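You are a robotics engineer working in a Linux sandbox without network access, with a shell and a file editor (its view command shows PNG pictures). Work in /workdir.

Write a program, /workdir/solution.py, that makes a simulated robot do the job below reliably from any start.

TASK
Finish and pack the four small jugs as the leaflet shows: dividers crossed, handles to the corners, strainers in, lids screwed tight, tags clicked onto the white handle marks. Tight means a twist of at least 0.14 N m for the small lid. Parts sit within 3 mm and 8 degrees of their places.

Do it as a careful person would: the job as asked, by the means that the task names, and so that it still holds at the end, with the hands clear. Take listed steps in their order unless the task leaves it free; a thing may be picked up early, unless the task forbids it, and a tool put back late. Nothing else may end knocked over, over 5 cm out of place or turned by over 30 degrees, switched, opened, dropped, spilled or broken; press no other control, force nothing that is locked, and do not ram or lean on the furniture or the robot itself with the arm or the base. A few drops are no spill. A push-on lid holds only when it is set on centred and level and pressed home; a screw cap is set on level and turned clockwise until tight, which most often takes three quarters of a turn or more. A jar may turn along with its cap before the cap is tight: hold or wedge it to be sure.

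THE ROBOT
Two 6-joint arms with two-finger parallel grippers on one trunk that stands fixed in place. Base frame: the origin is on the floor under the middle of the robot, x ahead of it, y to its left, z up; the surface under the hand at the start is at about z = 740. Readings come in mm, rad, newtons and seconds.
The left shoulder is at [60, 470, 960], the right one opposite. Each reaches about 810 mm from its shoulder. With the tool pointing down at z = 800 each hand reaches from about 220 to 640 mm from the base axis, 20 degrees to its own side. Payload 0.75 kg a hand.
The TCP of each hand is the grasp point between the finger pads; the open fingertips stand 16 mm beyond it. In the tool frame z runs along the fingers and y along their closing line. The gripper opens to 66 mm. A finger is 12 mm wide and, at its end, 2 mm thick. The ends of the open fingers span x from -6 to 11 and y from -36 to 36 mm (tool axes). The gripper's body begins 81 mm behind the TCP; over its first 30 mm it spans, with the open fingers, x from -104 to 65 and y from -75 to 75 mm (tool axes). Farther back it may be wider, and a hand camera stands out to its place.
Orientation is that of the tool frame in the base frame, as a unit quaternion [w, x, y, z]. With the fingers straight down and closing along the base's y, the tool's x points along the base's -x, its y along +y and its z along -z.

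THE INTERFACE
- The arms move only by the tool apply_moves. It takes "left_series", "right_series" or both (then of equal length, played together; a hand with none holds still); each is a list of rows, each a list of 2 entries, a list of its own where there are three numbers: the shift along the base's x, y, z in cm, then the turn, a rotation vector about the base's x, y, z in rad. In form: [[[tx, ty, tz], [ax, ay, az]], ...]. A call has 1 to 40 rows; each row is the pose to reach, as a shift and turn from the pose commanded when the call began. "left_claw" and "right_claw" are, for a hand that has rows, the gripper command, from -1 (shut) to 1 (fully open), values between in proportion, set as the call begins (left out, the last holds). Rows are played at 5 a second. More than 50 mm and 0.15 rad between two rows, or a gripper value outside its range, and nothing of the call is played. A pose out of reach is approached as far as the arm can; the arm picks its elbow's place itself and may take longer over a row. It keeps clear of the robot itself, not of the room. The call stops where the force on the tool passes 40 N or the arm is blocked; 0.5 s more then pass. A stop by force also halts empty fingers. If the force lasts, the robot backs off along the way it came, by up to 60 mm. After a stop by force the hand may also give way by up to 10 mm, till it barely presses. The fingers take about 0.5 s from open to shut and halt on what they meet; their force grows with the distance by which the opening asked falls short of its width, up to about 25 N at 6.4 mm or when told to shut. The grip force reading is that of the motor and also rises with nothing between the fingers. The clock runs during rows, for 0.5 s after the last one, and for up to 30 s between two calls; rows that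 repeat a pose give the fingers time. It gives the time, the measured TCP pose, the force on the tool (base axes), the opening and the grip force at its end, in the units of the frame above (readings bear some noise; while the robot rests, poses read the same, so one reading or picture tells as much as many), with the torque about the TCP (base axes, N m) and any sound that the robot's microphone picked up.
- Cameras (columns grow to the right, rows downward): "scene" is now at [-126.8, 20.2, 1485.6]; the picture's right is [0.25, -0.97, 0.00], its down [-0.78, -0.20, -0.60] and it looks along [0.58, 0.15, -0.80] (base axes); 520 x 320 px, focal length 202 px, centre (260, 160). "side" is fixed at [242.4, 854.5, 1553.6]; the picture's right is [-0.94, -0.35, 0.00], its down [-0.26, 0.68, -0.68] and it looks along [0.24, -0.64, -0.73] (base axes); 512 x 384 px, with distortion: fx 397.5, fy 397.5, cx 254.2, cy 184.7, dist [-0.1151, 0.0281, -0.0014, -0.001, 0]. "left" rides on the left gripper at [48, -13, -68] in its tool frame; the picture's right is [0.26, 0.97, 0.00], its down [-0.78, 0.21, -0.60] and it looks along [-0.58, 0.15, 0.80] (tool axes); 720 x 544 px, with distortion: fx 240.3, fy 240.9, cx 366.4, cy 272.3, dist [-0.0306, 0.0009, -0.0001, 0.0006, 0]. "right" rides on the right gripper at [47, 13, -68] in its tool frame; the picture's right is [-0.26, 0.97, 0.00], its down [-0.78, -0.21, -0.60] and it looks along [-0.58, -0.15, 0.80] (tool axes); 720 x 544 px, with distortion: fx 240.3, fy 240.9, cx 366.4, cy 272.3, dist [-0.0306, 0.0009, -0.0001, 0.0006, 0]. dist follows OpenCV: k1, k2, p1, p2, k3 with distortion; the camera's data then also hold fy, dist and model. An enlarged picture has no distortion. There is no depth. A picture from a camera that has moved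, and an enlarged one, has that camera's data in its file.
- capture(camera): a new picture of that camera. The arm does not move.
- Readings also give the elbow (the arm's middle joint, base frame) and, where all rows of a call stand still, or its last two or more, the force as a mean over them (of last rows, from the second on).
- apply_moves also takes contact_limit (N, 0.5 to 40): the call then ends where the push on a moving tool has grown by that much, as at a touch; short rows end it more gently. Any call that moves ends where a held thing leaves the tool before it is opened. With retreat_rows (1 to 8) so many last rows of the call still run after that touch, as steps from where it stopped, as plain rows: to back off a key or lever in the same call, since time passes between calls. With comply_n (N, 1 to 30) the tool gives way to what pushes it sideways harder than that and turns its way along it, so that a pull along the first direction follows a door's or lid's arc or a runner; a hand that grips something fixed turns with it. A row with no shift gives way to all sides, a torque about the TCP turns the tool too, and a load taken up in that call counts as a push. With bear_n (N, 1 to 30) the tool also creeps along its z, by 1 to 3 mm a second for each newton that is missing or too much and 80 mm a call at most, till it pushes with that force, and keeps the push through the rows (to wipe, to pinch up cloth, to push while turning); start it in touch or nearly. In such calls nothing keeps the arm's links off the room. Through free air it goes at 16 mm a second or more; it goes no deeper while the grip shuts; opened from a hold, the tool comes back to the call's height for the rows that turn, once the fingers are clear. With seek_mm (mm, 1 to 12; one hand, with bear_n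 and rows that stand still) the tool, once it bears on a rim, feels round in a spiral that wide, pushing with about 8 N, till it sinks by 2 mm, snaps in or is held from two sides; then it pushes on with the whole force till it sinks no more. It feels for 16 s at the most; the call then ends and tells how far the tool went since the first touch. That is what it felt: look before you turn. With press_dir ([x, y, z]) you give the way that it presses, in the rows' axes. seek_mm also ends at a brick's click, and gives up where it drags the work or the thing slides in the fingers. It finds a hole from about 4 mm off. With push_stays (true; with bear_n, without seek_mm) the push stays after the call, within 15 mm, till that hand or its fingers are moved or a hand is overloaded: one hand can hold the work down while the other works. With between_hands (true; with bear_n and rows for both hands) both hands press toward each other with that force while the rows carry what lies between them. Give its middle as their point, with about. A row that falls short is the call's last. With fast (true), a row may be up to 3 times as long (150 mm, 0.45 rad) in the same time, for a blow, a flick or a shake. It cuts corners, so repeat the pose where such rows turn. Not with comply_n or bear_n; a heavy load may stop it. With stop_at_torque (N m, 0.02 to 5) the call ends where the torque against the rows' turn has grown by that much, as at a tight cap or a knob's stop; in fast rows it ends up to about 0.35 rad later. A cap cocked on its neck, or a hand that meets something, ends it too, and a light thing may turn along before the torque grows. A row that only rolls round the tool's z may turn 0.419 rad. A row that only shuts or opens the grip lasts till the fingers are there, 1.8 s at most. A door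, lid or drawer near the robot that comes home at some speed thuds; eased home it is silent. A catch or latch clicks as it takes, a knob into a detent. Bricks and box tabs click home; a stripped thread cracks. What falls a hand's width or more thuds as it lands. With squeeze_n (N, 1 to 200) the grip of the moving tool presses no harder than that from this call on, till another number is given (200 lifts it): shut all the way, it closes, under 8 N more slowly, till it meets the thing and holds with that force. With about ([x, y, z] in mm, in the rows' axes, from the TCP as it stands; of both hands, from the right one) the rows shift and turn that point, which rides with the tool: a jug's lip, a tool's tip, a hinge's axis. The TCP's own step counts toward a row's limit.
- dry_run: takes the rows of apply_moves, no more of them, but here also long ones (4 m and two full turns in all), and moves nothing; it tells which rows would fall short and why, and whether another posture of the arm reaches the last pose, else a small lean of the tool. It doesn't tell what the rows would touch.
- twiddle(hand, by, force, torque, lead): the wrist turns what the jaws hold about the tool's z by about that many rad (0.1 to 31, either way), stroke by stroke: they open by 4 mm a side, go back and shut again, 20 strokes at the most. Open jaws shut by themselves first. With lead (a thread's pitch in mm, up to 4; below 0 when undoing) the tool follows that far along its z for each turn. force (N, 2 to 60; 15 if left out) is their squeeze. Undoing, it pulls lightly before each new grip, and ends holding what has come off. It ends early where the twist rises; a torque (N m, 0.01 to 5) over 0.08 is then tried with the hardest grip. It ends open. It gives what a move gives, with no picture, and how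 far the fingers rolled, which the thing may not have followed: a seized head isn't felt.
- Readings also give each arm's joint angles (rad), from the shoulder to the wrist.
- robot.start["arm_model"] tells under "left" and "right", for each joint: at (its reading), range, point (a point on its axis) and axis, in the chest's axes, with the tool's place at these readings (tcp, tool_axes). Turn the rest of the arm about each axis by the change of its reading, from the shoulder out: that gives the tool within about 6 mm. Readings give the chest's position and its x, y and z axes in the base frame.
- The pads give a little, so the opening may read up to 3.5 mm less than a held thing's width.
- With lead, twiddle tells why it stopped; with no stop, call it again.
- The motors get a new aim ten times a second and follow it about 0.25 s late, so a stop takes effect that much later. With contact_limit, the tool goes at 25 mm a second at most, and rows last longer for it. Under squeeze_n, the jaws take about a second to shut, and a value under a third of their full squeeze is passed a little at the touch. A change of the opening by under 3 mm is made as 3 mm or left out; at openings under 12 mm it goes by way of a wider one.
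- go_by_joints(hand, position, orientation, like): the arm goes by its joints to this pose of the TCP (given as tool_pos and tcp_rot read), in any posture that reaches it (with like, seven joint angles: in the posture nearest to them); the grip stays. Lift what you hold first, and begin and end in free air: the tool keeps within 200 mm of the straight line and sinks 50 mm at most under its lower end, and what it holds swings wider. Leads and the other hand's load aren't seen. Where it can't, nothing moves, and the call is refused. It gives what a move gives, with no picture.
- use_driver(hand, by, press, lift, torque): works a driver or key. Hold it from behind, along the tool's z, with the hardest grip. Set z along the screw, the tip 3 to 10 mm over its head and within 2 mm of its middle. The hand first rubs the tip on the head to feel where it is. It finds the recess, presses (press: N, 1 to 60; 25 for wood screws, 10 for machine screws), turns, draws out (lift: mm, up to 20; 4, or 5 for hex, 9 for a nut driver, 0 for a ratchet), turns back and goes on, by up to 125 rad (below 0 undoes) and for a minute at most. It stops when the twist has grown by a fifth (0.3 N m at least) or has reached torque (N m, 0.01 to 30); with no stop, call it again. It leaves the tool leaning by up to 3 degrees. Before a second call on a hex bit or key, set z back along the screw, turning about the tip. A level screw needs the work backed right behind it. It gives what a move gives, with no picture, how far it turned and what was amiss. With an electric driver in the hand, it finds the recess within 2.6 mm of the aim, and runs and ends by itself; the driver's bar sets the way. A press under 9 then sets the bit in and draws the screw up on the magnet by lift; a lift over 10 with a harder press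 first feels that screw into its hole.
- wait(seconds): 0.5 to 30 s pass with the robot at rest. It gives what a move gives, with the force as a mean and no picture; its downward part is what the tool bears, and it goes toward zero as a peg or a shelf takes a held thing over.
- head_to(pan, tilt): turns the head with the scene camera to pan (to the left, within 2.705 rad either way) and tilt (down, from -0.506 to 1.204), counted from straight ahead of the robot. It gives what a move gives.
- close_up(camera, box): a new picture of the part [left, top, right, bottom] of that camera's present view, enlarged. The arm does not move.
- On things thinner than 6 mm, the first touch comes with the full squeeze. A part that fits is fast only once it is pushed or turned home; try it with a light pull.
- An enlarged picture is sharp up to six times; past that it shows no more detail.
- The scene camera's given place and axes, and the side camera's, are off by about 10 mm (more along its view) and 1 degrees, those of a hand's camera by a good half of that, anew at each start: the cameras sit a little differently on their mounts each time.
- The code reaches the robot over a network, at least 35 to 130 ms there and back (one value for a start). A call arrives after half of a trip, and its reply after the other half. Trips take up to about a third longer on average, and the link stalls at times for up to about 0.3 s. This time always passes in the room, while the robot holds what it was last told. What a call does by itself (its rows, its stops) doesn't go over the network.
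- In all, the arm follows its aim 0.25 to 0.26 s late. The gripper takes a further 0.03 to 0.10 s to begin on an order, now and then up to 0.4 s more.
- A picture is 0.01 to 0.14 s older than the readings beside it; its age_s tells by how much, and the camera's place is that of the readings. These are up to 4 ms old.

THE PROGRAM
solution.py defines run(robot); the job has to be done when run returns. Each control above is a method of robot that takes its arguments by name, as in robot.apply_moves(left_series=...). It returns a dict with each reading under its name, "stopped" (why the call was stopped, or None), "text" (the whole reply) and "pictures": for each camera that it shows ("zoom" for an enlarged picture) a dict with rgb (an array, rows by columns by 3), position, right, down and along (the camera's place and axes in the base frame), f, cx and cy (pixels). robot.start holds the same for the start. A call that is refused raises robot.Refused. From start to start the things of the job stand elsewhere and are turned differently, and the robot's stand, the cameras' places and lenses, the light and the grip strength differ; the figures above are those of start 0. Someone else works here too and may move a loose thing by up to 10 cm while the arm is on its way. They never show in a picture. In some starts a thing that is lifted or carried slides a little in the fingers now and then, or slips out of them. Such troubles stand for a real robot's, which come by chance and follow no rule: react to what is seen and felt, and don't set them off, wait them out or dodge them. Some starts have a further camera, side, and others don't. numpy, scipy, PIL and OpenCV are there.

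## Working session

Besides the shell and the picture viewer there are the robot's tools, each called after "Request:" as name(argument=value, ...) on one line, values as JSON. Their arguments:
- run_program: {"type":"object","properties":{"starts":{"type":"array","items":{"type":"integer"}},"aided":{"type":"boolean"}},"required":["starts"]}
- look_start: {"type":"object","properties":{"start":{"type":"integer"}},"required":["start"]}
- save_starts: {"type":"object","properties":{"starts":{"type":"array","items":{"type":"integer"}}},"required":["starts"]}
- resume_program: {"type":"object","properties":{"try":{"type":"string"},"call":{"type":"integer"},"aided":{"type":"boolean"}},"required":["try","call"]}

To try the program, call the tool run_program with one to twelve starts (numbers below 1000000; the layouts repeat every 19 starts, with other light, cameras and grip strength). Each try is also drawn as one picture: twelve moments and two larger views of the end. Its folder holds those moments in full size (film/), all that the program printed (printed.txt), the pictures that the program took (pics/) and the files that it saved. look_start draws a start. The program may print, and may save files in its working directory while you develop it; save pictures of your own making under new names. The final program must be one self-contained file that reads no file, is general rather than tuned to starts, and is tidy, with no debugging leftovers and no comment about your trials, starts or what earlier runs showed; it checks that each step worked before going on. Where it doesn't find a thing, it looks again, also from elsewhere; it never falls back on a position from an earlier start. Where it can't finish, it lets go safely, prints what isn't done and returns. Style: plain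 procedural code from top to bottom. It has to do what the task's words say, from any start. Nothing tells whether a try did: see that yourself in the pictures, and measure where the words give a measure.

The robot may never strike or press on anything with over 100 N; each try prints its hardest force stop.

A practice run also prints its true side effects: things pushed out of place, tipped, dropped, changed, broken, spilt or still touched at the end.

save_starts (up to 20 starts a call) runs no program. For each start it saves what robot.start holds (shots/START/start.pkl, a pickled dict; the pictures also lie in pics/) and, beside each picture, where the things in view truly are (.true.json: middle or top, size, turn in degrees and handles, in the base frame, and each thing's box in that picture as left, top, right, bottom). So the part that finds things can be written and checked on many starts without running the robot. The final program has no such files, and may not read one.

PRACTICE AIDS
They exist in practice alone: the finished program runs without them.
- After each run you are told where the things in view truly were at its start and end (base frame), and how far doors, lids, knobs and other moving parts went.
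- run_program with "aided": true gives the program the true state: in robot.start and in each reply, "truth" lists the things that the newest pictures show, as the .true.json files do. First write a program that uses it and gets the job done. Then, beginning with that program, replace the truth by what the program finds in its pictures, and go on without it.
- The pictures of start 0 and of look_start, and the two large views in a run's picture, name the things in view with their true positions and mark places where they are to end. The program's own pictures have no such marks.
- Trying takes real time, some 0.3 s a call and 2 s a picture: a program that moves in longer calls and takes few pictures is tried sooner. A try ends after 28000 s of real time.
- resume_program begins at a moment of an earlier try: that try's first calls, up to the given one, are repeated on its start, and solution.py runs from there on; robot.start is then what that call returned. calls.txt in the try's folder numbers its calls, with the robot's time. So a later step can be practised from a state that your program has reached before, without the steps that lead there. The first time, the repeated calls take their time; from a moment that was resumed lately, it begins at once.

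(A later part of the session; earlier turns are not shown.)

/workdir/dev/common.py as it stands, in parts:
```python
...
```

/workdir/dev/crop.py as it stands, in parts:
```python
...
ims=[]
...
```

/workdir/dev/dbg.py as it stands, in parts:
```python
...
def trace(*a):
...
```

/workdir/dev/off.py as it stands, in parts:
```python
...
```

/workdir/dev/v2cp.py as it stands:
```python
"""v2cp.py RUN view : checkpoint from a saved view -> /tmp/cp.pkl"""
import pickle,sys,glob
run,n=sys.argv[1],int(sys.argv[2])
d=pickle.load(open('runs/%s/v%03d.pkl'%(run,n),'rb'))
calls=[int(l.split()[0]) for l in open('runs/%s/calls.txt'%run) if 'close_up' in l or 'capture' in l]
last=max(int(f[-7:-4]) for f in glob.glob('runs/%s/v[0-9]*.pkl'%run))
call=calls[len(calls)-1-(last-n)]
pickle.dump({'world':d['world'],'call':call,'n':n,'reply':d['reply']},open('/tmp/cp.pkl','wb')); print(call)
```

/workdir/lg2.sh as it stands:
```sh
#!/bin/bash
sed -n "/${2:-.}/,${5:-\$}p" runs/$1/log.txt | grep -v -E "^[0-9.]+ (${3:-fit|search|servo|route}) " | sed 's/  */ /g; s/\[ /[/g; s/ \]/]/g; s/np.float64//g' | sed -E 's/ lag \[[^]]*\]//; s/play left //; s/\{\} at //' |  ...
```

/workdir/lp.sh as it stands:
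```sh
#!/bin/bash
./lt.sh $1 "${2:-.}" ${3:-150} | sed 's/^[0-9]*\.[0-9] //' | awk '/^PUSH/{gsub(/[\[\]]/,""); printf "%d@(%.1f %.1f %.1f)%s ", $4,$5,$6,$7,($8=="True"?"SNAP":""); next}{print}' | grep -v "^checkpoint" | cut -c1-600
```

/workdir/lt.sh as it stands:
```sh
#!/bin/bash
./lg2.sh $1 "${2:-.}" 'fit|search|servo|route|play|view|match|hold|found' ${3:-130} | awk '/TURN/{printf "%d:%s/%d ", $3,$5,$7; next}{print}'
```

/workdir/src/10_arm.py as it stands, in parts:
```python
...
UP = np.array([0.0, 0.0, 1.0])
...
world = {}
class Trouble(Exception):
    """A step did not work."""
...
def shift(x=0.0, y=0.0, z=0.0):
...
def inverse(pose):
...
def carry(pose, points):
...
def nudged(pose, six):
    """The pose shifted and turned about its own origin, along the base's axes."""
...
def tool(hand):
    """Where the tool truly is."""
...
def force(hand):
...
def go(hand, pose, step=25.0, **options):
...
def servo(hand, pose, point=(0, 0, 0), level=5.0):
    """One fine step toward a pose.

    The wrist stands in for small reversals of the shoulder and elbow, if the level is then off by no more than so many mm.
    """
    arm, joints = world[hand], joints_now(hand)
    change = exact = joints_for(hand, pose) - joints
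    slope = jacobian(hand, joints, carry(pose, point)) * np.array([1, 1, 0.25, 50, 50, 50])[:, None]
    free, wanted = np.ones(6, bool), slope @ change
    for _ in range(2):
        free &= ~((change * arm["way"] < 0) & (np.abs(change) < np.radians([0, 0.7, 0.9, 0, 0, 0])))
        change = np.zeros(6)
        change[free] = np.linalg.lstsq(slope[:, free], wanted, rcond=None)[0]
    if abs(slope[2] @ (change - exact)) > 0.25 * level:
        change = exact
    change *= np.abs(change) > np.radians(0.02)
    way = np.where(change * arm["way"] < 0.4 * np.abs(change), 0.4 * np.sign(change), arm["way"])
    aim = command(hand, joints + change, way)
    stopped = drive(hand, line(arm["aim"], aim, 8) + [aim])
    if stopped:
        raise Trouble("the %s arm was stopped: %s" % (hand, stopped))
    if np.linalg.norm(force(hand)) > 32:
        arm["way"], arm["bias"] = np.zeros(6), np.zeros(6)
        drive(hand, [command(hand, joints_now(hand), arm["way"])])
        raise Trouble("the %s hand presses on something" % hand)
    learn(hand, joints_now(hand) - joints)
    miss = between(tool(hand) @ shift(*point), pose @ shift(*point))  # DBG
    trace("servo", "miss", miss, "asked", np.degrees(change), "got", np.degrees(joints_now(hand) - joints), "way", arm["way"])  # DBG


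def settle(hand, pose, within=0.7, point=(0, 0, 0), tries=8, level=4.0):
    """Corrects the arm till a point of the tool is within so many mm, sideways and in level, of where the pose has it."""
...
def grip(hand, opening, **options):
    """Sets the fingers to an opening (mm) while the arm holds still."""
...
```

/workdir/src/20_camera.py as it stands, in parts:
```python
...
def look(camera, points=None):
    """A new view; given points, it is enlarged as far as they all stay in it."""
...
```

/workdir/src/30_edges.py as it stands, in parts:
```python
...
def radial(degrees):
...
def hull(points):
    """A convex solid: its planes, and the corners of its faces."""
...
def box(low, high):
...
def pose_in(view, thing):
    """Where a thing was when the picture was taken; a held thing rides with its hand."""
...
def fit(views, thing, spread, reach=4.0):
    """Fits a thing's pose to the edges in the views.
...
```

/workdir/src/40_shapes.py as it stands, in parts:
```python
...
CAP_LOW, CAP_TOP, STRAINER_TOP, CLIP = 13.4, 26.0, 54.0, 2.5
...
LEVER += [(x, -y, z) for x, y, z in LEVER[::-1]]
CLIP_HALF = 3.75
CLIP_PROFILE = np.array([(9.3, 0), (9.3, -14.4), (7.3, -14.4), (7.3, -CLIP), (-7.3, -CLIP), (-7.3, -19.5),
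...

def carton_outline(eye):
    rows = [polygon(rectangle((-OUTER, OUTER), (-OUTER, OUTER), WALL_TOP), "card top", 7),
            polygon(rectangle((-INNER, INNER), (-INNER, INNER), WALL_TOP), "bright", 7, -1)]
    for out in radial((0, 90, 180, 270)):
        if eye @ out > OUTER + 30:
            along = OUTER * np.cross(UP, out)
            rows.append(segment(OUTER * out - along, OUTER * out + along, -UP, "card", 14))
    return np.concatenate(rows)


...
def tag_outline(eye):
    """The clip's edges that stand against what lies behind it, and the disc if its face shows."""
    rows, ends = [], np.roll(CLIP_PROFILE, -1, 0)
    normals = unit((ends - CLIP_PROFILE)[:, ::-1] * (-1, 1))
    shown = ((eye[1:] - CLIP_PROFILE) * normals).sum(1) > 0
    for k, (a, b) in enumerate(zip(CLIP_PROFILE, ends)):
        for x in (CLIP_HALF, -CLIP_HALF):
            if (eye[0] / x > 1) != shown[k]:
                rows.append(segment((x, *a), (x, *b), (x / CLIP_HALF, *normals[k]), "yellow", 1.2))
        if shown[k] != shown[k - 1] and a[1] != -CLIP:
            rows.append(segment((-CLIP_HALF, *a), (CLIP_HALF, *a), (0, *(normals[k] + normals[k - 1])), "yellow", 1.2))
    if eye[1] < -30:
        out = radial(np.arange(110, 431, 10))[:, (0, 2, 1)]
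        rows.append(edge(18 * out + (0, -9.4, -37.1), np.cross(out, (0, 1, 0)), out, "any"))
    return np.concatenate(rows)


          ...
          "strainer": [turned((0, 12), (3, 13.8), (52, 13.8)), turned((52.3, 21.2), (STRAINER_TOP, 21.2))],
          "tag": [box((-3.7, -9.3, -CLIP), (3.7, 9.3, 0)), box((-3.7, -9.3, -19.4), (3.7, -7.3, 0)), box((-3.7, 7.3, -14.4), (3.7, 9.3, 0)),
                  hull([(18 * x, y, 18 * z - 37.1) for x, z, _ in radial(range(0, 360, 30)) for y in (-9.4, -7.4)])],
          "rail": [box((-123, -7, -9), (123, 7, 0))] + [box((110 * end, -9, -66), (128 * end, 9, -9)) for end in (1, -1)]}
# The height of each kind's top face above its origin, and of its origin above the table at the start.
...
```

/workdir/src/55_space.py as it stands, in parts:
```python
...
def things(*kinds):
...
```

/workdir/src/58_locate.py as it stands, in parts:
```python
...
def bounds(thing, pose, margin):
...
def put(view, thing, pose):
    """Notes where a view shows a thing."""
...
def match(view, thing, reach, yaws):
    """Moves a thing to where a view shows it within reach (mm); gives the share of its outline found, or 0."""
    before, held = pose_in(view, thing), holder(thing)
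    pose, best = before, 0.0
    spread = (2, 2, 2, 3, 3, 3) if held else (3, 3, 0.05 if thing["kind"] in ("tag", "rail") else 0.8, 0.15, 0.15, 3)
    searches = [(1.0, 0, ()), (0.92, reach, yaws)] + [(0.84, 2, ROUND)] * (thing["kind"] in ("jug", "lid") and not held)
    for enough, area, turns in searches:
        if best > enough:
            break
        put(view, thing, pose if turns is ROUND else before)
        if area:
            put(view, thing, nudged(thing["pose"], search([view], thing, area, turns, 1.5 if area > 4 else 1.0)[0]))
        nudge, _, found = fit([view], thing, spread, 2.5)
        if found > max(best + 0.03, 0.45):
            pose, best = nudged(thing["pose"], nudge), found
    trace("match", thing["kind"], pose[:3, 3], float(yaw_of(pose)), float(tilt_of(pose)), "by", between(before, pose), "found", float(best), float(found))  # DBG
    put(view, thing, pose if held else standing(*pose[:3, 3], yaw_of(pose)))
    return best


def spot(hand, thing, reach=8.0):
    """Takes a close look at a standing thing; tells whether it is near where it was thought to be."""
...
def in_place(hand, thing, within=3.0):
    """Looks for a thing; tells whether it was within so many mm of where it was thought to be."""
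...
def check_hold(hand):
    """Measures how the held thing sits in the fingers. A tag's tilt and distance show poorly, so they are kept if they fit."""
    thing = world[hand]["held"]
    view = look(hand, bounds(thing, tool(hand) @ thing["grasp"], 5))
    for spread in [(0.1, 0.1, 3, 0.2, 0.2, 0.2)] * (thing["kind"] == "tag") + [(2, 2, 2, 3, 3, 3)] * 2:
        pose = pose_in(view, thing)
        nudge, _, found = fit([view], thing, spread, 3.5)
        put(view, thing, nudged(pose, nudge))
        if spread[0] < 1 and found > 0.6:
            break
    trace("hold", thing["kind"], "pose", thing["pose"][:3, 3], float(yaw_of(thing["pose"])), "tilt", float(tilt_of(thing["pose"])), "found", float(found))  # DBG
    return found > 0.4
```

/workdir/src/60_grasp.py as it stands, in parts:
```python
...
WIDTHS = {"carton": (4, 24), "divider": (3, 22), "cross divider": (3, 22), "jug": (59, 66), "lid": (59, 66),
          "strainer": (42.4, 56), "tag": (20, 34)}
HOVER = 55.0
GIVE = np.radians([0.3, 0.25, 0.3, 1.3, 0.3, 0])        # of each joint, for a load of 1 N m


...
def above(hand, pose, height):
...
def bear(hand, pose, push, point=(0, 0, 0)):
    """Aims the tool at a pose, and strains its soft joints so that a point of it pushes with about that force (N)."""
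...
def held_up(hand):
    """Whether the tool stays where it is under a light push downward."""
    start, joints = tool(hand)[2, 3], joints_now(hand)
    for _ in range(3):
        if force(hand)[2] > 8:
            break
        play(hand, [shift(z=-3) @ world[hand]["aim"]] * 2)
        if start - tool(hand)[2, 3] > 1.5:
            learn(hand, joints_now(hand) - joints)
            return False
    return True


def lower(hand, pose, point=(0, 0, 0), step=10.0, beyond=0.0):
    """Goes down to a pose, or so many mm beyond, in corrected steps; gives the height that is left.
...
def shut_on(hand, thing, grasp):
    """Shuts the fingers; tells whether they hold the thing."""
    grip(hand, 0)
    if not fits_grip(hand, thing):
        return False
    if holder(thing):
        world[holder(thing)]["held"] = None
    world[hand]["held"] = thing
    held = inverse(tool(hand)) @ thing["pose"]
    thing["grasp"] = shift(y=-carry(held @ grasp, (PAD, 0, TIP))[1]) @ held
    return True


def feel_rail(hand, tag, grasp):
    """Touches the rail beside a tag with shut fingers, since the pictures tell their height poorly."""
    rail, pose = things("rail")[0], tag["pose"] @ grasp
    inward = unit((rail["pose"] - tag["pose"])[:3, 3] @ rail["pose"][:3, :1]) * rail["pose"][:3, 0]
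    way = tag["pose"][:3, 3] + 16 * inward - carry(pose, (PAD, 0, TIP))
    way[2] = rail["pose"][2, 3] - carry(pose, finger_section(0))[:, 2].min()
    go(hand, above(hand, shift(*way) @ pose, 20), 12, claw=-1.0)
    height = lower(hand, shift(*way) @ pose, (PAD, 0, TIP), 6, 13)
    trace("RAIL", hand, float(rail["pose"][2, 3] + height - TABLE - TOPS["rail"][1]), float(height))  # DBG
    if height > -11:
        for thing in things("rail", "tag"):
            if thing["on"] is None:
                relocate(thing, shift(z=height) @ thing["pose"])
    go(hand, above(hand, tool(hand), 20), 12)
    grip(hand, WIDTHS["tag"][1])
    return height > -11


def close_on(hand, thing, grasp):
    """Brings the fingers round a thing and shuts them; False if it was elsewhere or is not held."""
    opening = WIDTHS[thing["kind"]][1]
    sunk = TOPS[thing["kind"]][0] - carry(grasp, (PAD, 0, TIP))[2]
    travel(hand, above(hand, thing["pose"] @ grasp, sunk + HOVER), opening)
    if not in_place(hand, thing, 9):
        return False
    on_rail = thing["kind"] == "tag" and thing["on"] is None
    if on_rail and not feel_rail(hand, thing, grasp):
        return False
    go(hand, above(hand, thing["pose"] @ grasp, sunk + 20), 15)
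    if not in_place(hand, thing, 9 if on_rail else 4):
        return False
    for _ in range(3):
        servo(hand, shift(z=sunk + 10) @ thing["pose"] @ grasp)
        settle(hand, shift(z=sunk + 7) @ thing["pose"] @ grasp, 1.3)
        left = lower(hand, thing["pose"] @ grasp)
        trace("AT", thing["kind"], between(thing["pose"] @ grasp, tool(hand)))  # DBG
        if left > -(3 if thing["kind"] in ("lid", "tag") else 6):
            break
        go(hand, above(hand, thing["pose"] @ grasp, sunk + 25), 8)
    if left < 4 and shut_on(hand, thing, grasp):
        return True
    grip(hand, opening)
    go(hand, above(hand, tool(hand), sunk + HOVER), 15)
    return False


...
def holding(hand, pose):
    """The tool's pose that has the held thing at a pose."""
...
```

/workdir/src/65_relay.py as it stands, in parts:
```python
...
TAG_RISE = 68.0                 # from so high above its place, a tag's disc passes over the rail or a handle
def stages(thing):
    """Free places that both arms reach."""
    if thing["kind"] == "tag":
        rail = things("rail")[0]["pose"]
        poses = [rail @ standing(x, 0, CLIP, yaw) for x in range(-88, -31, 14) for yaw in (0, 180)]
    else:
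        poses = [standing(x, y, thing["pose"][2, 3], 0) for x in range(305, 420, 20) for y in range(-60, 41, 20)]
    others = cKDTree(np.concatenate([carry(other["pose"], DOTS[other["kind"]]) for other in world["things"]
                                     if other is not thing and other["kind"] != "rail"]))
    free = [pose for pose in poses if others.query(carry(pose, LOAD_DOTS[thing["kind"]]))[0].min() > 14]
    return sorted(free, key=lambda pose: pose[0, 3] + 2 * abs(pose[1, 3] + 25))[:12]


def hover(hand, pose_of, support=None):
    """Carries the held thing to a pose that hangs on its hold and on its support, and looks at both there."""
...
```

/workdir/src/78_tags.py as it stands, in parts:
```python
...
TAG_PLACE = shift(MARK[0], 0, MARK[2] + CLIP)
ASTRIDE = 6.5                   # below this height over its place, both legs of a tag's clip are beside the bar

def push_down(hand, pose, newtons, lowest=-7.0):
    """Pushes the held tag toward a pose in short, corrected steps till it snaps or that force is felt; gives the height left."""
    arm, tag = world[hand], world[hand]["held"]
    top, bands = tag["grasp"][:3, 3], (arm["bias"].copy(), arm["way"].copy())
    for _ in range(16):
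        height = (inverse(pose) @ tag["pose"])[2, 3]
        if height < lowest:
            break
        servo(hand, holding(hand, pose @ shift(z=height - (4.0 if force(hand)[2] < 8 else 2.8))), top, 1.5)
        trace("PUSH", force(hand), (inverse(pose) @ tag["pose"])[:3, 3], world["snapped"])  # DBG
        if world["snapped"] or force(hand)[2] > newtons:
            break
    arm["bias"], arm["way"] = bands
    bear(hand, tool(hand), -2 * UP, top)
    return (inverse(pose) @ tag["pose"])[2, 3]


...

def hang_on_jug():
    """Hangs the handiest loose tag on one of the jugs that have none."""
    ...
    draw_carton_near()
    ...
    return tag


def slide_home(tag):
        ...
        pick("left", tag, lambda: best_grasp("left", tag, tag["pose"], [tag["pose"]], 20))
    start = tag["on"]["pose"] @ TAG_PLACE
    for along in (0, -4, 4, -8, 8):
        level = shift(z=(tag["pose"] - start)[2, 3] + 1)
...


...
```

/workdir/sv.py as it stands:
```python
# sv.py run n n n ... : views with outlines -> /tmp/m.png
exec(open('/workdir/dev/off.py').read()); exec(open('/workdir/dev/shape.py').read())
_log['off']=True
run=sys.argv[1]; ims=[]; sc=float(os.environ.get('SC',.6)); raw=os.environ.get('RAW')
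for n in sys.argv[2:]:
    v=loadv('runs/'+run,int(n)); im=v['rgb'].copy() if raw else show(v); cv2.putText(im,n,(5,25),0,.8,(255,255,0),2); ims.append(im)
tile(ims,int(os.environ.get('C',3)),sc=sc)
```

View /tmp/m.png

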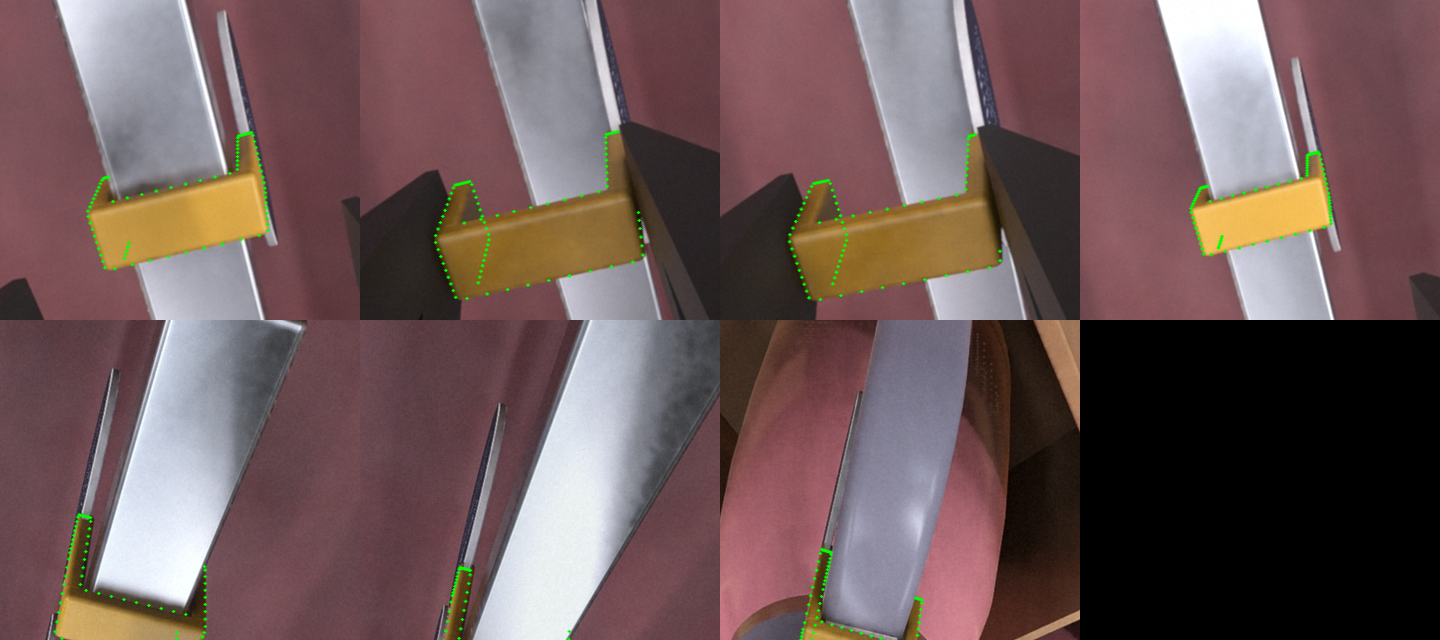

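```bash
cd /workdir
python - <<'EOF'
def sub(f,a,b):
    s=open(f).read(); assert s.count(a)==1,(f,a,s.count(a)); open(f,'w').write(s.replace(a,b))
def cut(f,a,b,new=''):
    s=open(f).read(); i=s.index(a); j=s.index(b,i); open(f,'w').write(s[:i]+new+s[j:])
cut('src/40_shapes.py','CLIP_HALF = ','\n\ndef carton_outline','''CLIP_HALF = 3.9
CLIP_PROFILE = np.array([(10.5, 0), (10.5, -15.1), (8.45, -15.1), (8.45, -CLIP), (-8.45, -CLIP), (-8.45, -20.3),
                         (-10.5, -20.3), (-10.5, 0)])
''')
sub('src/40_shapes.py','(0, -9.4, -37.1)','(0, -10.4, -37.1)')
cut('src/40_shapes.py','          "tag": [box','          "rail": [box','''          "tag": [box((-3.9, -10.5, -CLIP), (3.9, 10.5, 0)), box((-3.9, -10.5, -20.3), (3.9, -8.45, 0)),
                  box((-3.9, 8.45, -15.1), (3.9, 10.5, 0)),
                  hull([(18 * x, y, 18 * z - 37.1) for x, z, _ in radial(range(0, 360, 30)) for y in (-10.4, -8.5)])],
''')
cut('src/60_grasp.py','def feel_rail','def close_on')
cut('src/60_grasp.py','    on_rail = thing','    for _ in range(3):\n        servo','''    go(hand, above(hand, thing["pose"] @ grasp, sunk + 20), 15)
    if not in_place(hand, thing, 4):
        return False
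''')
sub('src/60_grasp.py','"tag": (20, 34)}','"tag": (21, 34)}')
sub('src/60_grasp.py','''    grip(hand, 0)
    if not fits_grip''','''    grip(hand, 0, squeeze_n=GENTLE if thing["kind"] == "tag" else 200)
    if not fits_grip''')
sub('src/60_grasp.py','HOVER = 55.0\n','HOVER = 55.0\nGENTLE = 14.0                   # N; a harder grip squashes a tag\'s clip\n')
sub('src/58_locate.py','''(3, 3, 0.05 if thing["kind"] in ("tag", "rail") else 0.8, 0.15, 0.15, 3)''','''(3, 3, {"tag": 2.5, "rail": 0.05}.get(thing["kind"], 0.8), 0.15, 0.15, 3)''')
sub('src/58_locate.py',''' A tag's tilt and distance show poorly, so they are kept if they fit.''','')
cut('src/58_locate.py','    for spread in [(0.1','    trace("hold"','''    for _ in range(2):
        pose = pose_in(view, thing)
        nudge, _, found = fit([view], thing, (2, 2, 2, 3, 3, 3), 3.5)
        put(view, thing, nudged(pose, nudge))
''')
sub('src/65_relay.py','''        rail = things("rail")[0]
        hang(hand''','''        rail = things("rail")[0]
        rail["pose"][2, 3] = pose[2, 3] = thing["from"][2, 3]
        rail["pose"][2, 3] -= CLIP
        hang(hand''')
cut('src/78_tags.py','def push_down','def hang_on_jug','''def push_down(hand, pose, newtons):
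    """Pushes the held tag down in short, corrected steps till it snaps or that force is felt; gives the height left."""
    arm, tag = world[hand], world[hand]["held"]
    top, bands = tag["grasp"][:3, 3], (arm["bias"].copy(), arm["way"].copy())
    for _ in range(16):
        height = (tag["pose"] - pose)[2, 3]
        servo(hand, holding(hand, shift(z=height - (4.0 if force(hand)[2] < 8 else 2.8)) @ pose), top, 1.5)
        trace("PUSH", force(hand), (inverse(pose) @ tag["pose"])[:3, 3], world["snapped"])  # DBG
        if world["snapped"] or force(hand)[2] > newtons or (tag["pose"] - pose)[2, 3] < -4:
            break
    arm["bias"], arm["way"] = bands
    bear(hand, tool(hand), -2 * UP, top)
    return (tag["pose"] - pose)[2, 3]


def hang(hand, tag, support, local):
    """Hangs the held tag astride the rail or a jug's handle; its disc goes down beside that first, clear of the lid."""
    on_jug = support["kind"] == "jug"

    def posed(height, aside):
        return support["pose"] @ local @ shift(-max(0, aside) * on_jug, -aside, height)

    hover(hand, lambda: posed(TAG_RISE, 9), support)
    world["snapped"] = False
    for aside in (-0.4, -1.8, 1.0, -3.0):
        if lower(hand, holding(hand, posed(29, 6)), step=18) > 6:
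            break
        if not (check_hold(hand) and spot(hand, support)):
            raise Trouble("the tag or the %s is not to be seen" % support["kind"])
        legs = carry(tag["grasp"], (0, 0, -14))
        servo(hand, holding(hand, posed(23, 1)), legs)
        settle(hand, holding(hand, posed(18, aside)), 0.9, legs, 4)
        look(hand, bounds(tag, tag["pose"], 10))  # DBG
        if push_down(hand, posed(0, aside / 2), 20 if on_jug else 8) < ASTRIDE or world["snapped"]:
            return
        look(hand, bounds(tag, tag["pose"], 10))  # DBG
        go(hand, holding(hand, posed(31, 4)), 8)
    raise Trouble("a tag does not go on the %s" % support["kind"])


''')
sub('src/78_tags.py','''    start = tag["on"]["pose"] @ TAG_PLACE
''','''    grip("left", 0, squeeze_n=200)
    start = tag["on"]["pose"] @ TAG_PLACE
''')
sub('src/65_relay.py','''        rail["pose"][2, 3] = pose[2, 3] = thing["from"][2, 3]
        rail["pose"][2, 3] -= CLIP
        hang(hand, thing, rail, inverse(rail["pose"]) @ pose)
''','''        local = inverse(rail["pose"]) @ pose
        local[2, 3], rail["pose"][2, 3] = CLIP, thing["from"][2, 3] - CLIP
        hang(hand, thing, rail, local)
        pose = rail["pose"] @ local
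''')
EOF
python mk.py dev/full.py runs/040_start0/cp_s18.pkl '_SKIP=(20,21)'
```

```text
resume at call 781
2243 lines
```

Request:
resume_program(try="040_start0", call=781, aided=true)

```text
start 0: the program ran to its end; ended at 1321 s after 176 calls; force stops 0; side effects: none; picture: runs/046_start0/film.png
truly, at the start (base frame, mm): display carton middle [489.0, 194.0, 790.0], turned -90.0 degrees; card divider middle [535.0, -90.0, 785.0], turned -90.0 degrees; card divider middle [618.0, -72.0, 785.0], turned -99.0 degrees; small jug middle [383.0, 412.0, 826.0], turned -2.0 degrees; tea strainer middle [404.0, 26.0, 767.0], turned -86.0 degrees; small jug middle [353.0, 533.0, 826.0], turned -5.0 degrees; tea strainer middle [407.0, -57.0, 767.0], turned -103.0 degrees; small jug middle [566.0, 418.0, 826.0], turned 19.0 degrees; tea strainer middle [412.0, -131.0, 767.0], turned -92.0 degrees; small jug middle [632.0, 583.0, 826.0], turned -9.0 degrees; tea strainer middle [515.0, -258.0, 767.0], turned -88.0 degrees; small lid middle [311.0, 36.0, 756.0], turned 38.0 degrees; clip tag middle [460.0, -14.0, 780.0], turned -90.0 degrees; small lid middle [311.0, -52.0, 756.0], turned 32.0 degrees; clip tag middle [460.0, -68.0, 780.0], turned -90.0 degrees; small lid middle [312.0, -141.0, 756.0], turned 43.0 degrees
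truly, at the end (base frame, mm): display carton middle [485.0, 193.0, 790.0], turned -91.0 degrees; card divider middle [486.0, 192.0, 789.0], turned -90.0 degrees; card divider middle [487.0, 193.0, 789.0], turned -1.0 degrees; small jug middle [551.0, 121.0, 830.0], turned 135.0 degrees; tea strainer middle [537.0, 136.0, 876.0], turned -158.0 degrees; small jug middle [418.0, 127.0, 830.0], turned 41.0 degrees; small jug middle [553.0, 261.0, 830.0], turned -134.0 degrees; small jug middle [419.0, 262.0, 830.0], turned -48.0 degrees; small lid middle [427.0, 136.0, 920.0], turned 41.0 degrees; clip tag middle [398.0, 286.0, 889.0], turned -49.0 degrees; small lid middle [543.0, 252.0, 920.0], turned -134.0 degrees; clip tag middle [575.0, 284.0, 889.0], turned -132.0 degrees; small lid middle [428.0, 253.0, 920.0], turned -47.0 degrees; clip tag middle [393.0, 106.0, 889.0], turned 41.0 degrees; small lid middle [311.0, -277.0, 756.0], turned 32.0 degrees; clip tag middle [460.0, -176.0, 780.0], turned -90.0 degrees
done 1315
```

```bash
cd /workdir; ./lp.sh 046_start0 . 170
```

```text
STEP 18 tag 2 real 0 cpu 0
PLAN tag [458. -70. 808.] 8.68
PICK right tag 7.51 [-5.06 0. 6.41] lean 8.00 yaw -0.00
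AT tag [-1.62 -1.3 -3. -0.46 0.29 0.14]
2@(0.6 -0.9 17.5) 0@(-1.9 1.6 12.7) 1@(-0.2 0.2 8.9) 1@(0.8 1.0 4.3) 3@(0.8 0.3 0.8) -1@(1.5 0.6 -2.0) 3@(1.7 0.3 -2.2) 8@(1.6 0.4 -2.4) PICK left tag 6.57 [0.02 -0. 7.48] lean 16.00 yaw -0.00
AT tag [-0.06 1.06 -0.1 0.13 -0.03 -0.06]
2@(-0.2 -0.1 13.0) 2@(-0.2 -0.1 8.8) 3@(-0.3 -0.1 7.2) 2@(0.0 0.0 2.8) 7@(-0.8 0.9 1.1) 7@(-0.9 0.6 1.0) 12@(-1.1 0.4 0.2) 13@(-1.3 0.6 0.1) 10@(-0.9 -0.3 -0.2)SNAP HOME [-0.49 -0.07 -0.2]
RESULT jug [-1.27 0.68 -0.56 -0. 0. 1.84] TRUE (array([-0.56383732, 1.76694188, 0.4]), 2.0, 0, 0)
STEP 19 tag 3 real 79 cpu 8
PLAN tag [458. -124. 808.] inf
PICK right tag 5.91 [-5.06 0. 6.41] lean 8.00 yaw -0.00
AT tag [-0.02 -0.31 1.27 0.01 -0.21 0.12]
0@(0.1 0.0 16.7) 0@(-0.2 0.4 13.1) 0@(0.8 -0.8 9.1) 0@(1.4 0.9 3.7) -2@(-0.0 0.4 -0.8) -1@(0.1 -0.0 -0.9) 0@(0.5 0.1 -1.3) 0@(0.6 0.1 -0.8) 3@(2.1 -0.1 -1.8) 4@(2.1 0.1 -1.7) 15@(2.1 -0.5 -2.2) PICK left tag 6.78 [0.02 -0. 7.48] lean 16.00 yaw -0.00
AT tag [1.9 -0.13 -0.66 0.2 -0.05 0.1]
0@(-1.0 -0.1 16.3) 0@(0.9 0.5 15.8) 0@(0.8 0.9 13.3) 0@(-0.0 -1.1 7.4) 0@(-0.0 -0.9 1.5) 2@(-0.1 -0.1 1.5) 4@(-0.3 0.2 1.2) 7@(-0.6 -0.5 0.8) 10@(-0.5 -1.0 0.6) 13@(-0.9 -1.1 -0.4)SNAP HOME [-0.84 -1.37 -0.15]
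RESULT jug [1.99 0.88 -0.42 0. -0. -2.69] TRUE (array([-0.64497911, 1.75257454, 0.4]), 0.0, 0, 0)
STEP 22 last look at jug 2 real 156 cpu 16
OFF jug [0.72 -1. -0.44] 1.85
STEP 23 last look at jug 3 real 161 cpu 17
OFF jug [1.44 -1.23 -0.14] -3.28
STEP 24 last look at jug 4 real 165 cpu 19
OFF jug [0.23 0.39 -0.85] -3.18
END real 170 cpu 20
```

```bash
cd /workdir; df -h /workdir | tail -1; du -sh runs; du -sh runs/046_start0 runs/046_start0/pics; python mk.py dev/full.py
```

```text
/dev/vda        252G  3.2G   78G   4% /
1.7G	runs
44M	runs/046_start0
2241 lines
```

Request:
run_program(starts=[0,3,6,8], aided=true)

```text
start 0: the program ran to its end; ended at 1272 s after 877 calls; force stops 0; side effects: none; picture: runs/047_start0/film.png
truly, at the start (base frame, mm): display carton middle [489.0, 194.0, 790.0], turned -90.0 degrees; card divider middle [535.0, -90.0, 785.0], turned -90.0 degrees; card divider middle [618.0, -72.0, 785.0], turned -99.0 degrees; small jug middle [383.0, 412.0, 826.0], turned -2.0 degrees; tea strainer middle [404.0, 26.0, 767.0], turned -86.0 degrees; small jug middle [353.0, 533.0, 826.0], turned -5.0 degrees; tea strainer middle [407.0, -57.0, 767.0], turned -103.0 degrees; small jug middle [566.0, 418.0, 826.0], turned 19.0 degrees; tea strainer middle [412.0, -131.0, 767.0], turned -92.0 degrees; small jug middle [632.0, 583.0, 826.0], turned -9.0 degrees; tea strainer middle [515.0, -258.0, 767.0], turned -88.0 degrees; small lid middle [311.0, 36.0, 756.0], turned 38.0 degrees; clip tag middle [460.0, -14.0, 780.0], turned -90.0 degrees; small lid middle [311.0, -52.0, 756.0], turned 32.0 degrees; clip tag middle [460.0, -68.0, 780.0], turned -90.0 degrees; small lid middle [312.0, -141.0, 756.0], turned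 43.0 degrees
truly, at the end (base frame, mm): display carton middle [461.0, 213.0, 790.0], turned -91.0 degrees; card divider middle [461.0, 213.0, 789.0], turned -90.0 degrees; card divider middle [461.0, 214.0, 789.0], turned -1.0 degrees; small jug middle [528.0, 144.0, 830.0], turned 133.0 degrees; tea strainer middle [515.0, 159.0, 876.0], turned -105.0 degrees; small jug middle [392.0, 146.0, 830.0], turned 43.0 degrees; tea strainer middle [513.0, 267.0, 876.0], turned -180.0 degrees; small jug middle [529.0, 281.0, 830.0], turned -136.0 degrees; tea strainer middle [405.0, 159.0, 876.0], turned 11.0 degrees; small jug middle [393.0, 283.0, 830.0], turned -46.0 degrees; tea strainer middle [407.0, 269.0, 876.0], turned -133.0 degrees; small lid middle [520.0, 272.0, 920.0], turned -136.0 degrees; clip tag middle [460.0, -14.0, 780.0], turned -90.0 degrees; small lid middle [519.0, 154.0, 920.0], turned 133.0 degrees; clip tag middle [460.0, -68.0, 780.0], turned -90.0 degrees; small lid middle [401.0, 155.0, 920.0], turned 43.0 degrees
Trouble: a lid is not to be found
Trouble: the left hand could not take a lid
Trouble: the left hand could not take a lid
STOPPED at 16 lid 4 three tries have failed

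start 3: the program ran to its end; ended at 279 s after 185 calls; force stops 1, the hardest at 40 N; side effects: fin divider is still touched; picture: runs/047_start3/film.png
truly, at the start (base frame, mm): display carton middle [460.0, 210.0, 790.0], turned -90.0 degrees; card divider middle [529.0, -101.0, 785.0], turned -90.0 degrees; card divider middle [613.0, -116.0, 785.0], turned -88.0 degrees; small jug middle [370.0, 423.0, 826.0], turned 26.0 degrees; tea strainer middle [396.0, 16.0, 767.0], turned -94.0 degrees; small jug middle [367.0, 585.0, 826.0], turned 28.0 degrees; tea strainer middle [397.0, -68.0, 767.0], turned -90.0 degrees; small jug middle [589.0, 409.0, 826.0], turned -14.0 degrees; tea strainer middle [407.0, -137.0, 767.0], turned -91.0 degrees; small jug middle [594.0, 576.0, 826.0], turned -26.0 degrees; tea strainer middle [401.0, -197.0, 767.0], turned -91.0 degrees; small lid middle [311.0, 36.0, 756.0], turned 38.0 degrees; clip tag middle [460.0, -14.0, 780.0], turned -90.0 degrees; small lid middle [311.0, -52.0, 756.0], turned 32.0 degrees; clip tag middle [460.0, -68.0, 780.0], turned -90.0 degrees; small lid middle [312.0, -141.0, 756.0], turned 43.0 degrees
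truly, at the end (base frame, mm): display carton middle [448.0, 208.0, 790.0], turned -90.0 degrees; card divider middle [444.0, 208.0, 789.0], turned -90.0 degrees; card divider middle [438.0, 206.0, 939.0], turned 0.0 degrees; small jug middle [370.0, 423.0, 826.0], turned 26.0 degrees; tea strainer middle [396.0, 16.0, 767.0], turned -94.0 degrees; small jug middle [367.0, 585.0, 826.0], turned 28.0 degrees; tea strainer middle [397.0, -68.0, 767.0], turned -90.0 degrees; small jug middle [589.0, 409.0, 826.0], turned -14.0 degrees; tea strainer middle [407.0, -137.0, 767.0], turned -91.0 degrees; small jug middle [594.0, 576.0, 826.0], turned -26.0 degrees; tea strainer middle [401.0, -197.0, 767.0], turned -91.0 degrees; small lid middle [311.0, 36.0, 756.0], turned 38.0 degrees; clip tag middle [460.0, -14.0, 780.0], turned -90.0 degrees; small lid middle [311.0, -52.0, 756.0], turned 32.0 degrees; clip tag middle [460.0, -68.0, 780.0], turned -90.0 degrees; small lid middle [312.0, -141.0, 756.0], turned 43.0 degrees
Trouble: the left arm was stopped: stopped in row 3 (left hand): the force on the tool passed its limit at 40 N (the readings are from after the stop); the commanded pose is now the measured one
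Trouble: the cross divider is not in the hand
Trouble: the cross divider is not in the hand
STOPPED at 3 cross divider three tries have failed
Trouble: the left hand finds no free way

start 6: the program ran to its end; ended at 1860 s after 1232 calls; force stops 0; side effects: none; picture: runs/047_start6/film.png
truly, at the start (base frame, mm): display carton middle [460.0, 210.0, 790.0], turned -90.0 degrees; card divider middle [519.0, -78.0, 785.0], turned -93.0 degrees; card divider middle [608.0, -102.0, 785.0], turned -86.0 degrees; small jug middle [354.0, 442.0, 826.0], turned -6.0 degrees; tea strainer middle [403.0, 16.0, 767.0], turned -90.0 degrees; small jug middle [352.0, 592.0, 826.0], turned 36.0 degrees; tea strainer middle [397.0, -57.0, 767.0], turned -90.0 degrees; small jug middle [548.0, 437.0, 826.0], turned 29.0 degrees; tea strainer middle [406.0, -129.0, 767.0], turned -66.0 degrees; small jug middle [599.0, 605.0, 826.0], turned 5.0 degrees; tea strainer middle [401.0, -216.0, 767.0], turned -104.0 degrees; small lid middle [311.0, 36.0, 756.0], turned 38.0 degrees; clip tag middle [460.0, -14.0, 780.0], turned -90.0 degrees; small lid middle [311.0, -52.0, 756.0], turned 32.0 degrees; clip tag middle [460.0, -68.0, 780.0], turned -90.0 degrees; small lid middle [312.0, -141.0, 756.0], turned 43.0 degrees
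truly, at the end (base frame, mm): display carton middle [457.0, 207.0, 790.0], turned -91.0 degrees; card divider middle [457.0, 209.0, 789.0], turned -91.0 degrees; card divider middle [457.0, 210.0, 789.0], turned -1.0 degrees; small jug middle [388.0, 140.0, 830.0], turned 44.0 degrees; tea strainer middle [512.0, 153.0, 876.0], turned -107.0 degrees; small jug middle [527.0, 274.0, 830.0], turned -137.0 degrees; tea strainer middle [512.0, 260.0, 876.0], turned -141.0 degrees; small jug middle [525.0, 137.0, 830.0], turned 133.0 degrees; tea strainer middle [401.0, 154.0, 876.0], turned -53.0 degrees; small jug middle [391.0, 276.0, 830.0], turned -50.0 degrees; tea strainer middle [404.0, 260.0, 876.0], turned -5.0 degrees; small lid middle [517.0, 265.0, 920.0], turned -137.0 degrees; clip tag middle [370.0, 300.0, 889.0], turned -49.0 degrees; small lid middle [517.0, 147.0, 920.0], turned 135.0 degrees; clip tag middle [365.0, 118.0, 889.0], turned 43.0 degrees; small lid middle [397.0, 149.0, 920.0], turned 44.0 degrees
Trouble: a jug is not where it was put
Trouble: a tag does not click
done 1855

start 8: the program ran to its end; ended at 495 s after 302 calls; force stops 0; side effects: fin jug on the floor; picture: runs/047_start8/film.png
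truly, at the start (base frame, mm): display carton middle [460.0, 210.0, 790.0], turned -90.0 degrees; card divider middle [523.0, -109.0, 785.0], turned -89.0 degrees; card divider middle [600.0, -90.0, 785.0], turned -90.0 degrees; small jug middle [354.0, 425.0, 826.0], turned 0.0 degrees; tea strainer middle [398.0, 13.0, 767.0], turned -86.0 degrees; small jug middle [353.0, 601.0, 826.0], turned 32.0 degrees; tea strainer middle [399.0, -70.0, 767.0], turned -83.0 degrees; small jug middle [557.0, 422.0, 826.0], turned 12.0 degrees; tea strainer middle [397.0, -134.0, 767.0], turned -90.0 degrees; small jug middle [611.0, 566.0, 826.0], turned -22.0 degrees; tea strainer middle [407.0, -213.0, 767.0], turned -82.0 degrees; small lid middle [311.0, 36.0, 756.0], turned 38.0 degrees; clip tag middle [460.0, -14.0, 780.0], turned -90.0 degrees; small lid middle [311.0, -52.0, 756.0], turned 32.0 degrees; clip tag middle [460.0, -68.0, 780.0], turned -90.0 degrees; small lid middle [312.0, -141.0, 756.0], turned 43.0 degrees
truly, at the end (base frame, mm): display carton middle [456.0, 210.0, 790.0], turned -89.0 degrees; card divider middle [457.0, 212.0, 789.0], turned -89.0 degrees; card divider middle [458.0, 212.0, 789.0], turned 1.0 degrees; small jug middle [526.0, 144.0, 830.0], turned 136.0 degrees; tea strainer middle [398.0, 13.0, 767.0], turned -86.0 degrees; small jug middle [-604.0, 145.0, 35.0], turned -4.0 degrees; tea strainer middle [399.0, -70.0, 767.0], turned -83.0 degrees; small jug middle [524.0, 280.0, 830.0], turned -134.0 degrees; tea strainer middle [397.0, -134.0, 767.0], turned -90.0 degrees; small jug middle [611.0, 566.0, 826.0], turned -22.0 degrees; tea strainer middle [407.0, -213.0, 767.0], turned -82.0 degrees; small lid middle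 [311.0, 36.0, 756.0], turned 38.0 degrees; clip tag middle [460.0, -14.0, 780.0], turned -90.0 degrees; small lid middle [311.0, -52.0, 756.0], turned 32.0 degrees; clip tag middle [460.0, -68.0, 780.0], turned -90.0 degrees; small lid middle [312.0, -141.0, 756.0], turned 43.0 degrees
Trouble: the left arm was stopped: stopped in row 5 (left hand): the held thing left the tool; the commanded pose is now the measured one
Trouble: a jug is not to be found
Trouble: a jug is not to be found
STOPPED at 7 jug 3 three tries have failed
```

```bash
cd /workdir; ./lp.sh 047_start0 . 130 | grep -a "STEP\|TROUBLE\|END" | awk '/STEP/{printf "%s:%s/%s ",$2,$(NF-2),$NF;next}{print}'; ./lg2.sh 047_start0 "STEP 16" 'fit|search|route|servo|play' 150 | head -40
```

```text
0:0/0 1:150/62 2:169/66 3:205/68 4:262/72 5:262/72 6:288/76 7:316/79 8:339/82 9:388/87 10:410/91 11:435/94 12:478/102 13:517/108 14:620/120 15:764/141 16:878/155 TROUBLE a lid is not to be found
TROUBLE the left hand could not take a lid
TROUBLE the left hand could not take a lid
END real 914 cpu 161
1207.4 STEP 16 lid 4 real 878 cpu 155
1207.4 PLAN lid [311.58 -272.91 744.18] inf
1214.7 PICK right lid 0.00 [-0. 0. 33.4] lean 0.00 yaw 180.00
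1218.0 view 179 right
1218.0 match lid [310.66 -275.49 742.86] 31.55 0.00 by [-0.92 -2.58 -1.32 -0. -0. -1.79] found 0.78 0.78
1219.9 view 180 right
1219.9 match lid [310.67 -275.21 742.16] 31.45 0.01 by [0.01 0.28 -0.69 -0.01 -0. -0.1] found 0.83 0.82
1224.8 AT lid [-0.76 0.05 -0.14 0.03 -0.19 -0.01]
1231.3 view 181 right
1231.3 hold lid pose [306.48 -0.52 770.3] 0.74 tilt 3.42 found 0.83
1239.6 view 182 right
1239.6 match lid [305.57 0.36 744.18] 0.05 0.00 by [0. 0. 0. 0. 0. 0.] found 0.00 0.42
1239.6 view 183 right
1239.6 found lid (299 0 0: 0.20) (433 40 90: 0.14) (433 -59 130: 0.13) (237 -37 90: 0.11) (237 -107 90: 0.11)
1244.1 view 184 right
1244.1 found lid (300 1 0: 0.21) (446 13 90: 0.14) (238 5 90: 0.13) (238 -40 -89: 0.12) (452 -100 -80: 0.12)
1247.0 view 185 right
1247.0 found lid (301 0 0: 0.21) (243 0 0: 0.16) (203 2 -179: 0.13) (441 10 100: 0.13) (443 -41 -99: 0.11)
1251.0 view 186 right
1251.0 found lid (300 1 0: 0.23) (450 -144 -80: 0.13) (450 -96 -80: 0.13) (450 -44 -80: 0.13) (236 81 90: 0.13)
1254.0 view 187 right
1254.0 found lid (301 0 0: 0.22) (445 12 90: 0.13) (237 -9 90: 0.12) (445 -105 100: 0.12) (239 172 90: 0.12)
1257.5 view 188 right
1257.5 found lid (300 1 0: 0.20) (246 11 10: 0.15) (220 -96 -40: 0.14) (450 11 90: 0.13) (202 29 -179: 0.12)
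1257.5 TROUBLE a lid is not to be found
1261.9 PLAN lid [305.57 0.36 744.18] inf
1261.9 TROUBLE the left hand could not take a lid
1266.6 PLAN lid [305.57 0.36 744.18] inf
1266.6 TROUBLE the left hand could not take a lid
1266.6 STOPPED Traceback (most recent call last):
 File "solution.py", line 2233, in run
 attempt(*step); world['step']=k+1; checkpoint('s%02d'%(k+1))
 ~~~~~~~^^^^^^^
 File "solution.py", line 2103, in attempt
 raise Trouble("three tries have failed")
<run_path>.Trouble: three tries have failed

1272.5 END real 914 cpu 161
```

```bash
cd /workdir; SC=0.6 python sv.py 047_start0 181 182 184; ./lg2.sh 047_start0 "STEP 16" 'fit|search|route|servo' 150 | sed -n '/view 181/,/view 182/p' | cut -c1-150; ./lg2.sh 047_start0 "STEP 13" 'fit|search|route|servo|play|view|TURN' 120 | grep -a -A3 "hold lid pose \[3" | head -12
```

```text
1231.3 view 181 right
1231.3 hold lid pose [306.48 -0.52 770.3] 0.74 tilt 3.42 found 0.83
1232.4 play right 2 [305.11 -1.03 806.16] F [-5.5, -10.2, 0.4] M [0.12, -0.16, 0.04] gap 57.70 24.60 
1233.6 play right 3 [302.74 0.75 797.65] F [-3.4, -6.9, 2.6] M [-0.14, -0.01, -0.01] gap 57.70 24.90 
1234.7 play right 3 [304.89 2.47 788.54] F [-0.7, -0.2, 1.0] M [-0.19, -0.01, 0.0] gap 57.70 24.90 
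1235.9 play right 3 [304.94 0.32 779.17] F [-0.4, -1.2, 2.5] M [-0.11, 0.12, -0.04] gap 57.70 24.80 
1237.4 play right 4 {'right_claw': (1.0)} at [304.6 0.05 778.18] F [-0.9, -3.1, 1.6] M [0.09, 0.0, 0.01] gap 66.00 0.10 
1239.6 play right 8 [303.53 -0.45 826.36] F [-0.3, 0.6, -4.2] M [0.21, 0.0, -0.02] gap 66.00 0.10 
1239.6 view 182 right
876.9 hold lid pose [306.93 1.47 775.41] 1.96 tilt 1.81 found 0.86
885.3 match lid [305.41 0.9 739.15] -0.54 0.03 by [-0.17 0.36 0.49 -0.01 -0.02 -0.51] found 0.84 0.75
890.8 PICK left lid 0.00 [0. -0. 33.4] lean 0.00 yaw -0.00
898.6 match lid [305.33 2.03 739.37] 0.11 0.00 by [-0.07 1.13 0.22 -0. -0. 0.65] found 0.48 0.49
--
1079.2 hold lid pose [305.55 -0.46 774.66] 1.54 tilt 2.98 found 0.82
1087.8 match lid [305.03 -1.95 740.35] -0.63 0.00 by [0.27 -0.15 -1.56 0. 0. -0.77] found 0.80 0.80
1093.1 PICK left lid 0.00 [-0. 0. 33.4] lean 0.00 yaw 180.00
1098.6 match lid [306.47 -0.68 742.13] -0.02 0.03 by [1.43 1.27 1.78 0.01 -0.03 0.6] found 0.80 0.80
--
1231.3 hold lid pose [306.48 -0.52 770.3] 0.74 tilt 3.42 found 0.83
1239.6 match lid [305.57 0.36 744.18] 0.05 0.00 by [0. 0. 0. 0. 0. 0.] found 0.00 0.42
```

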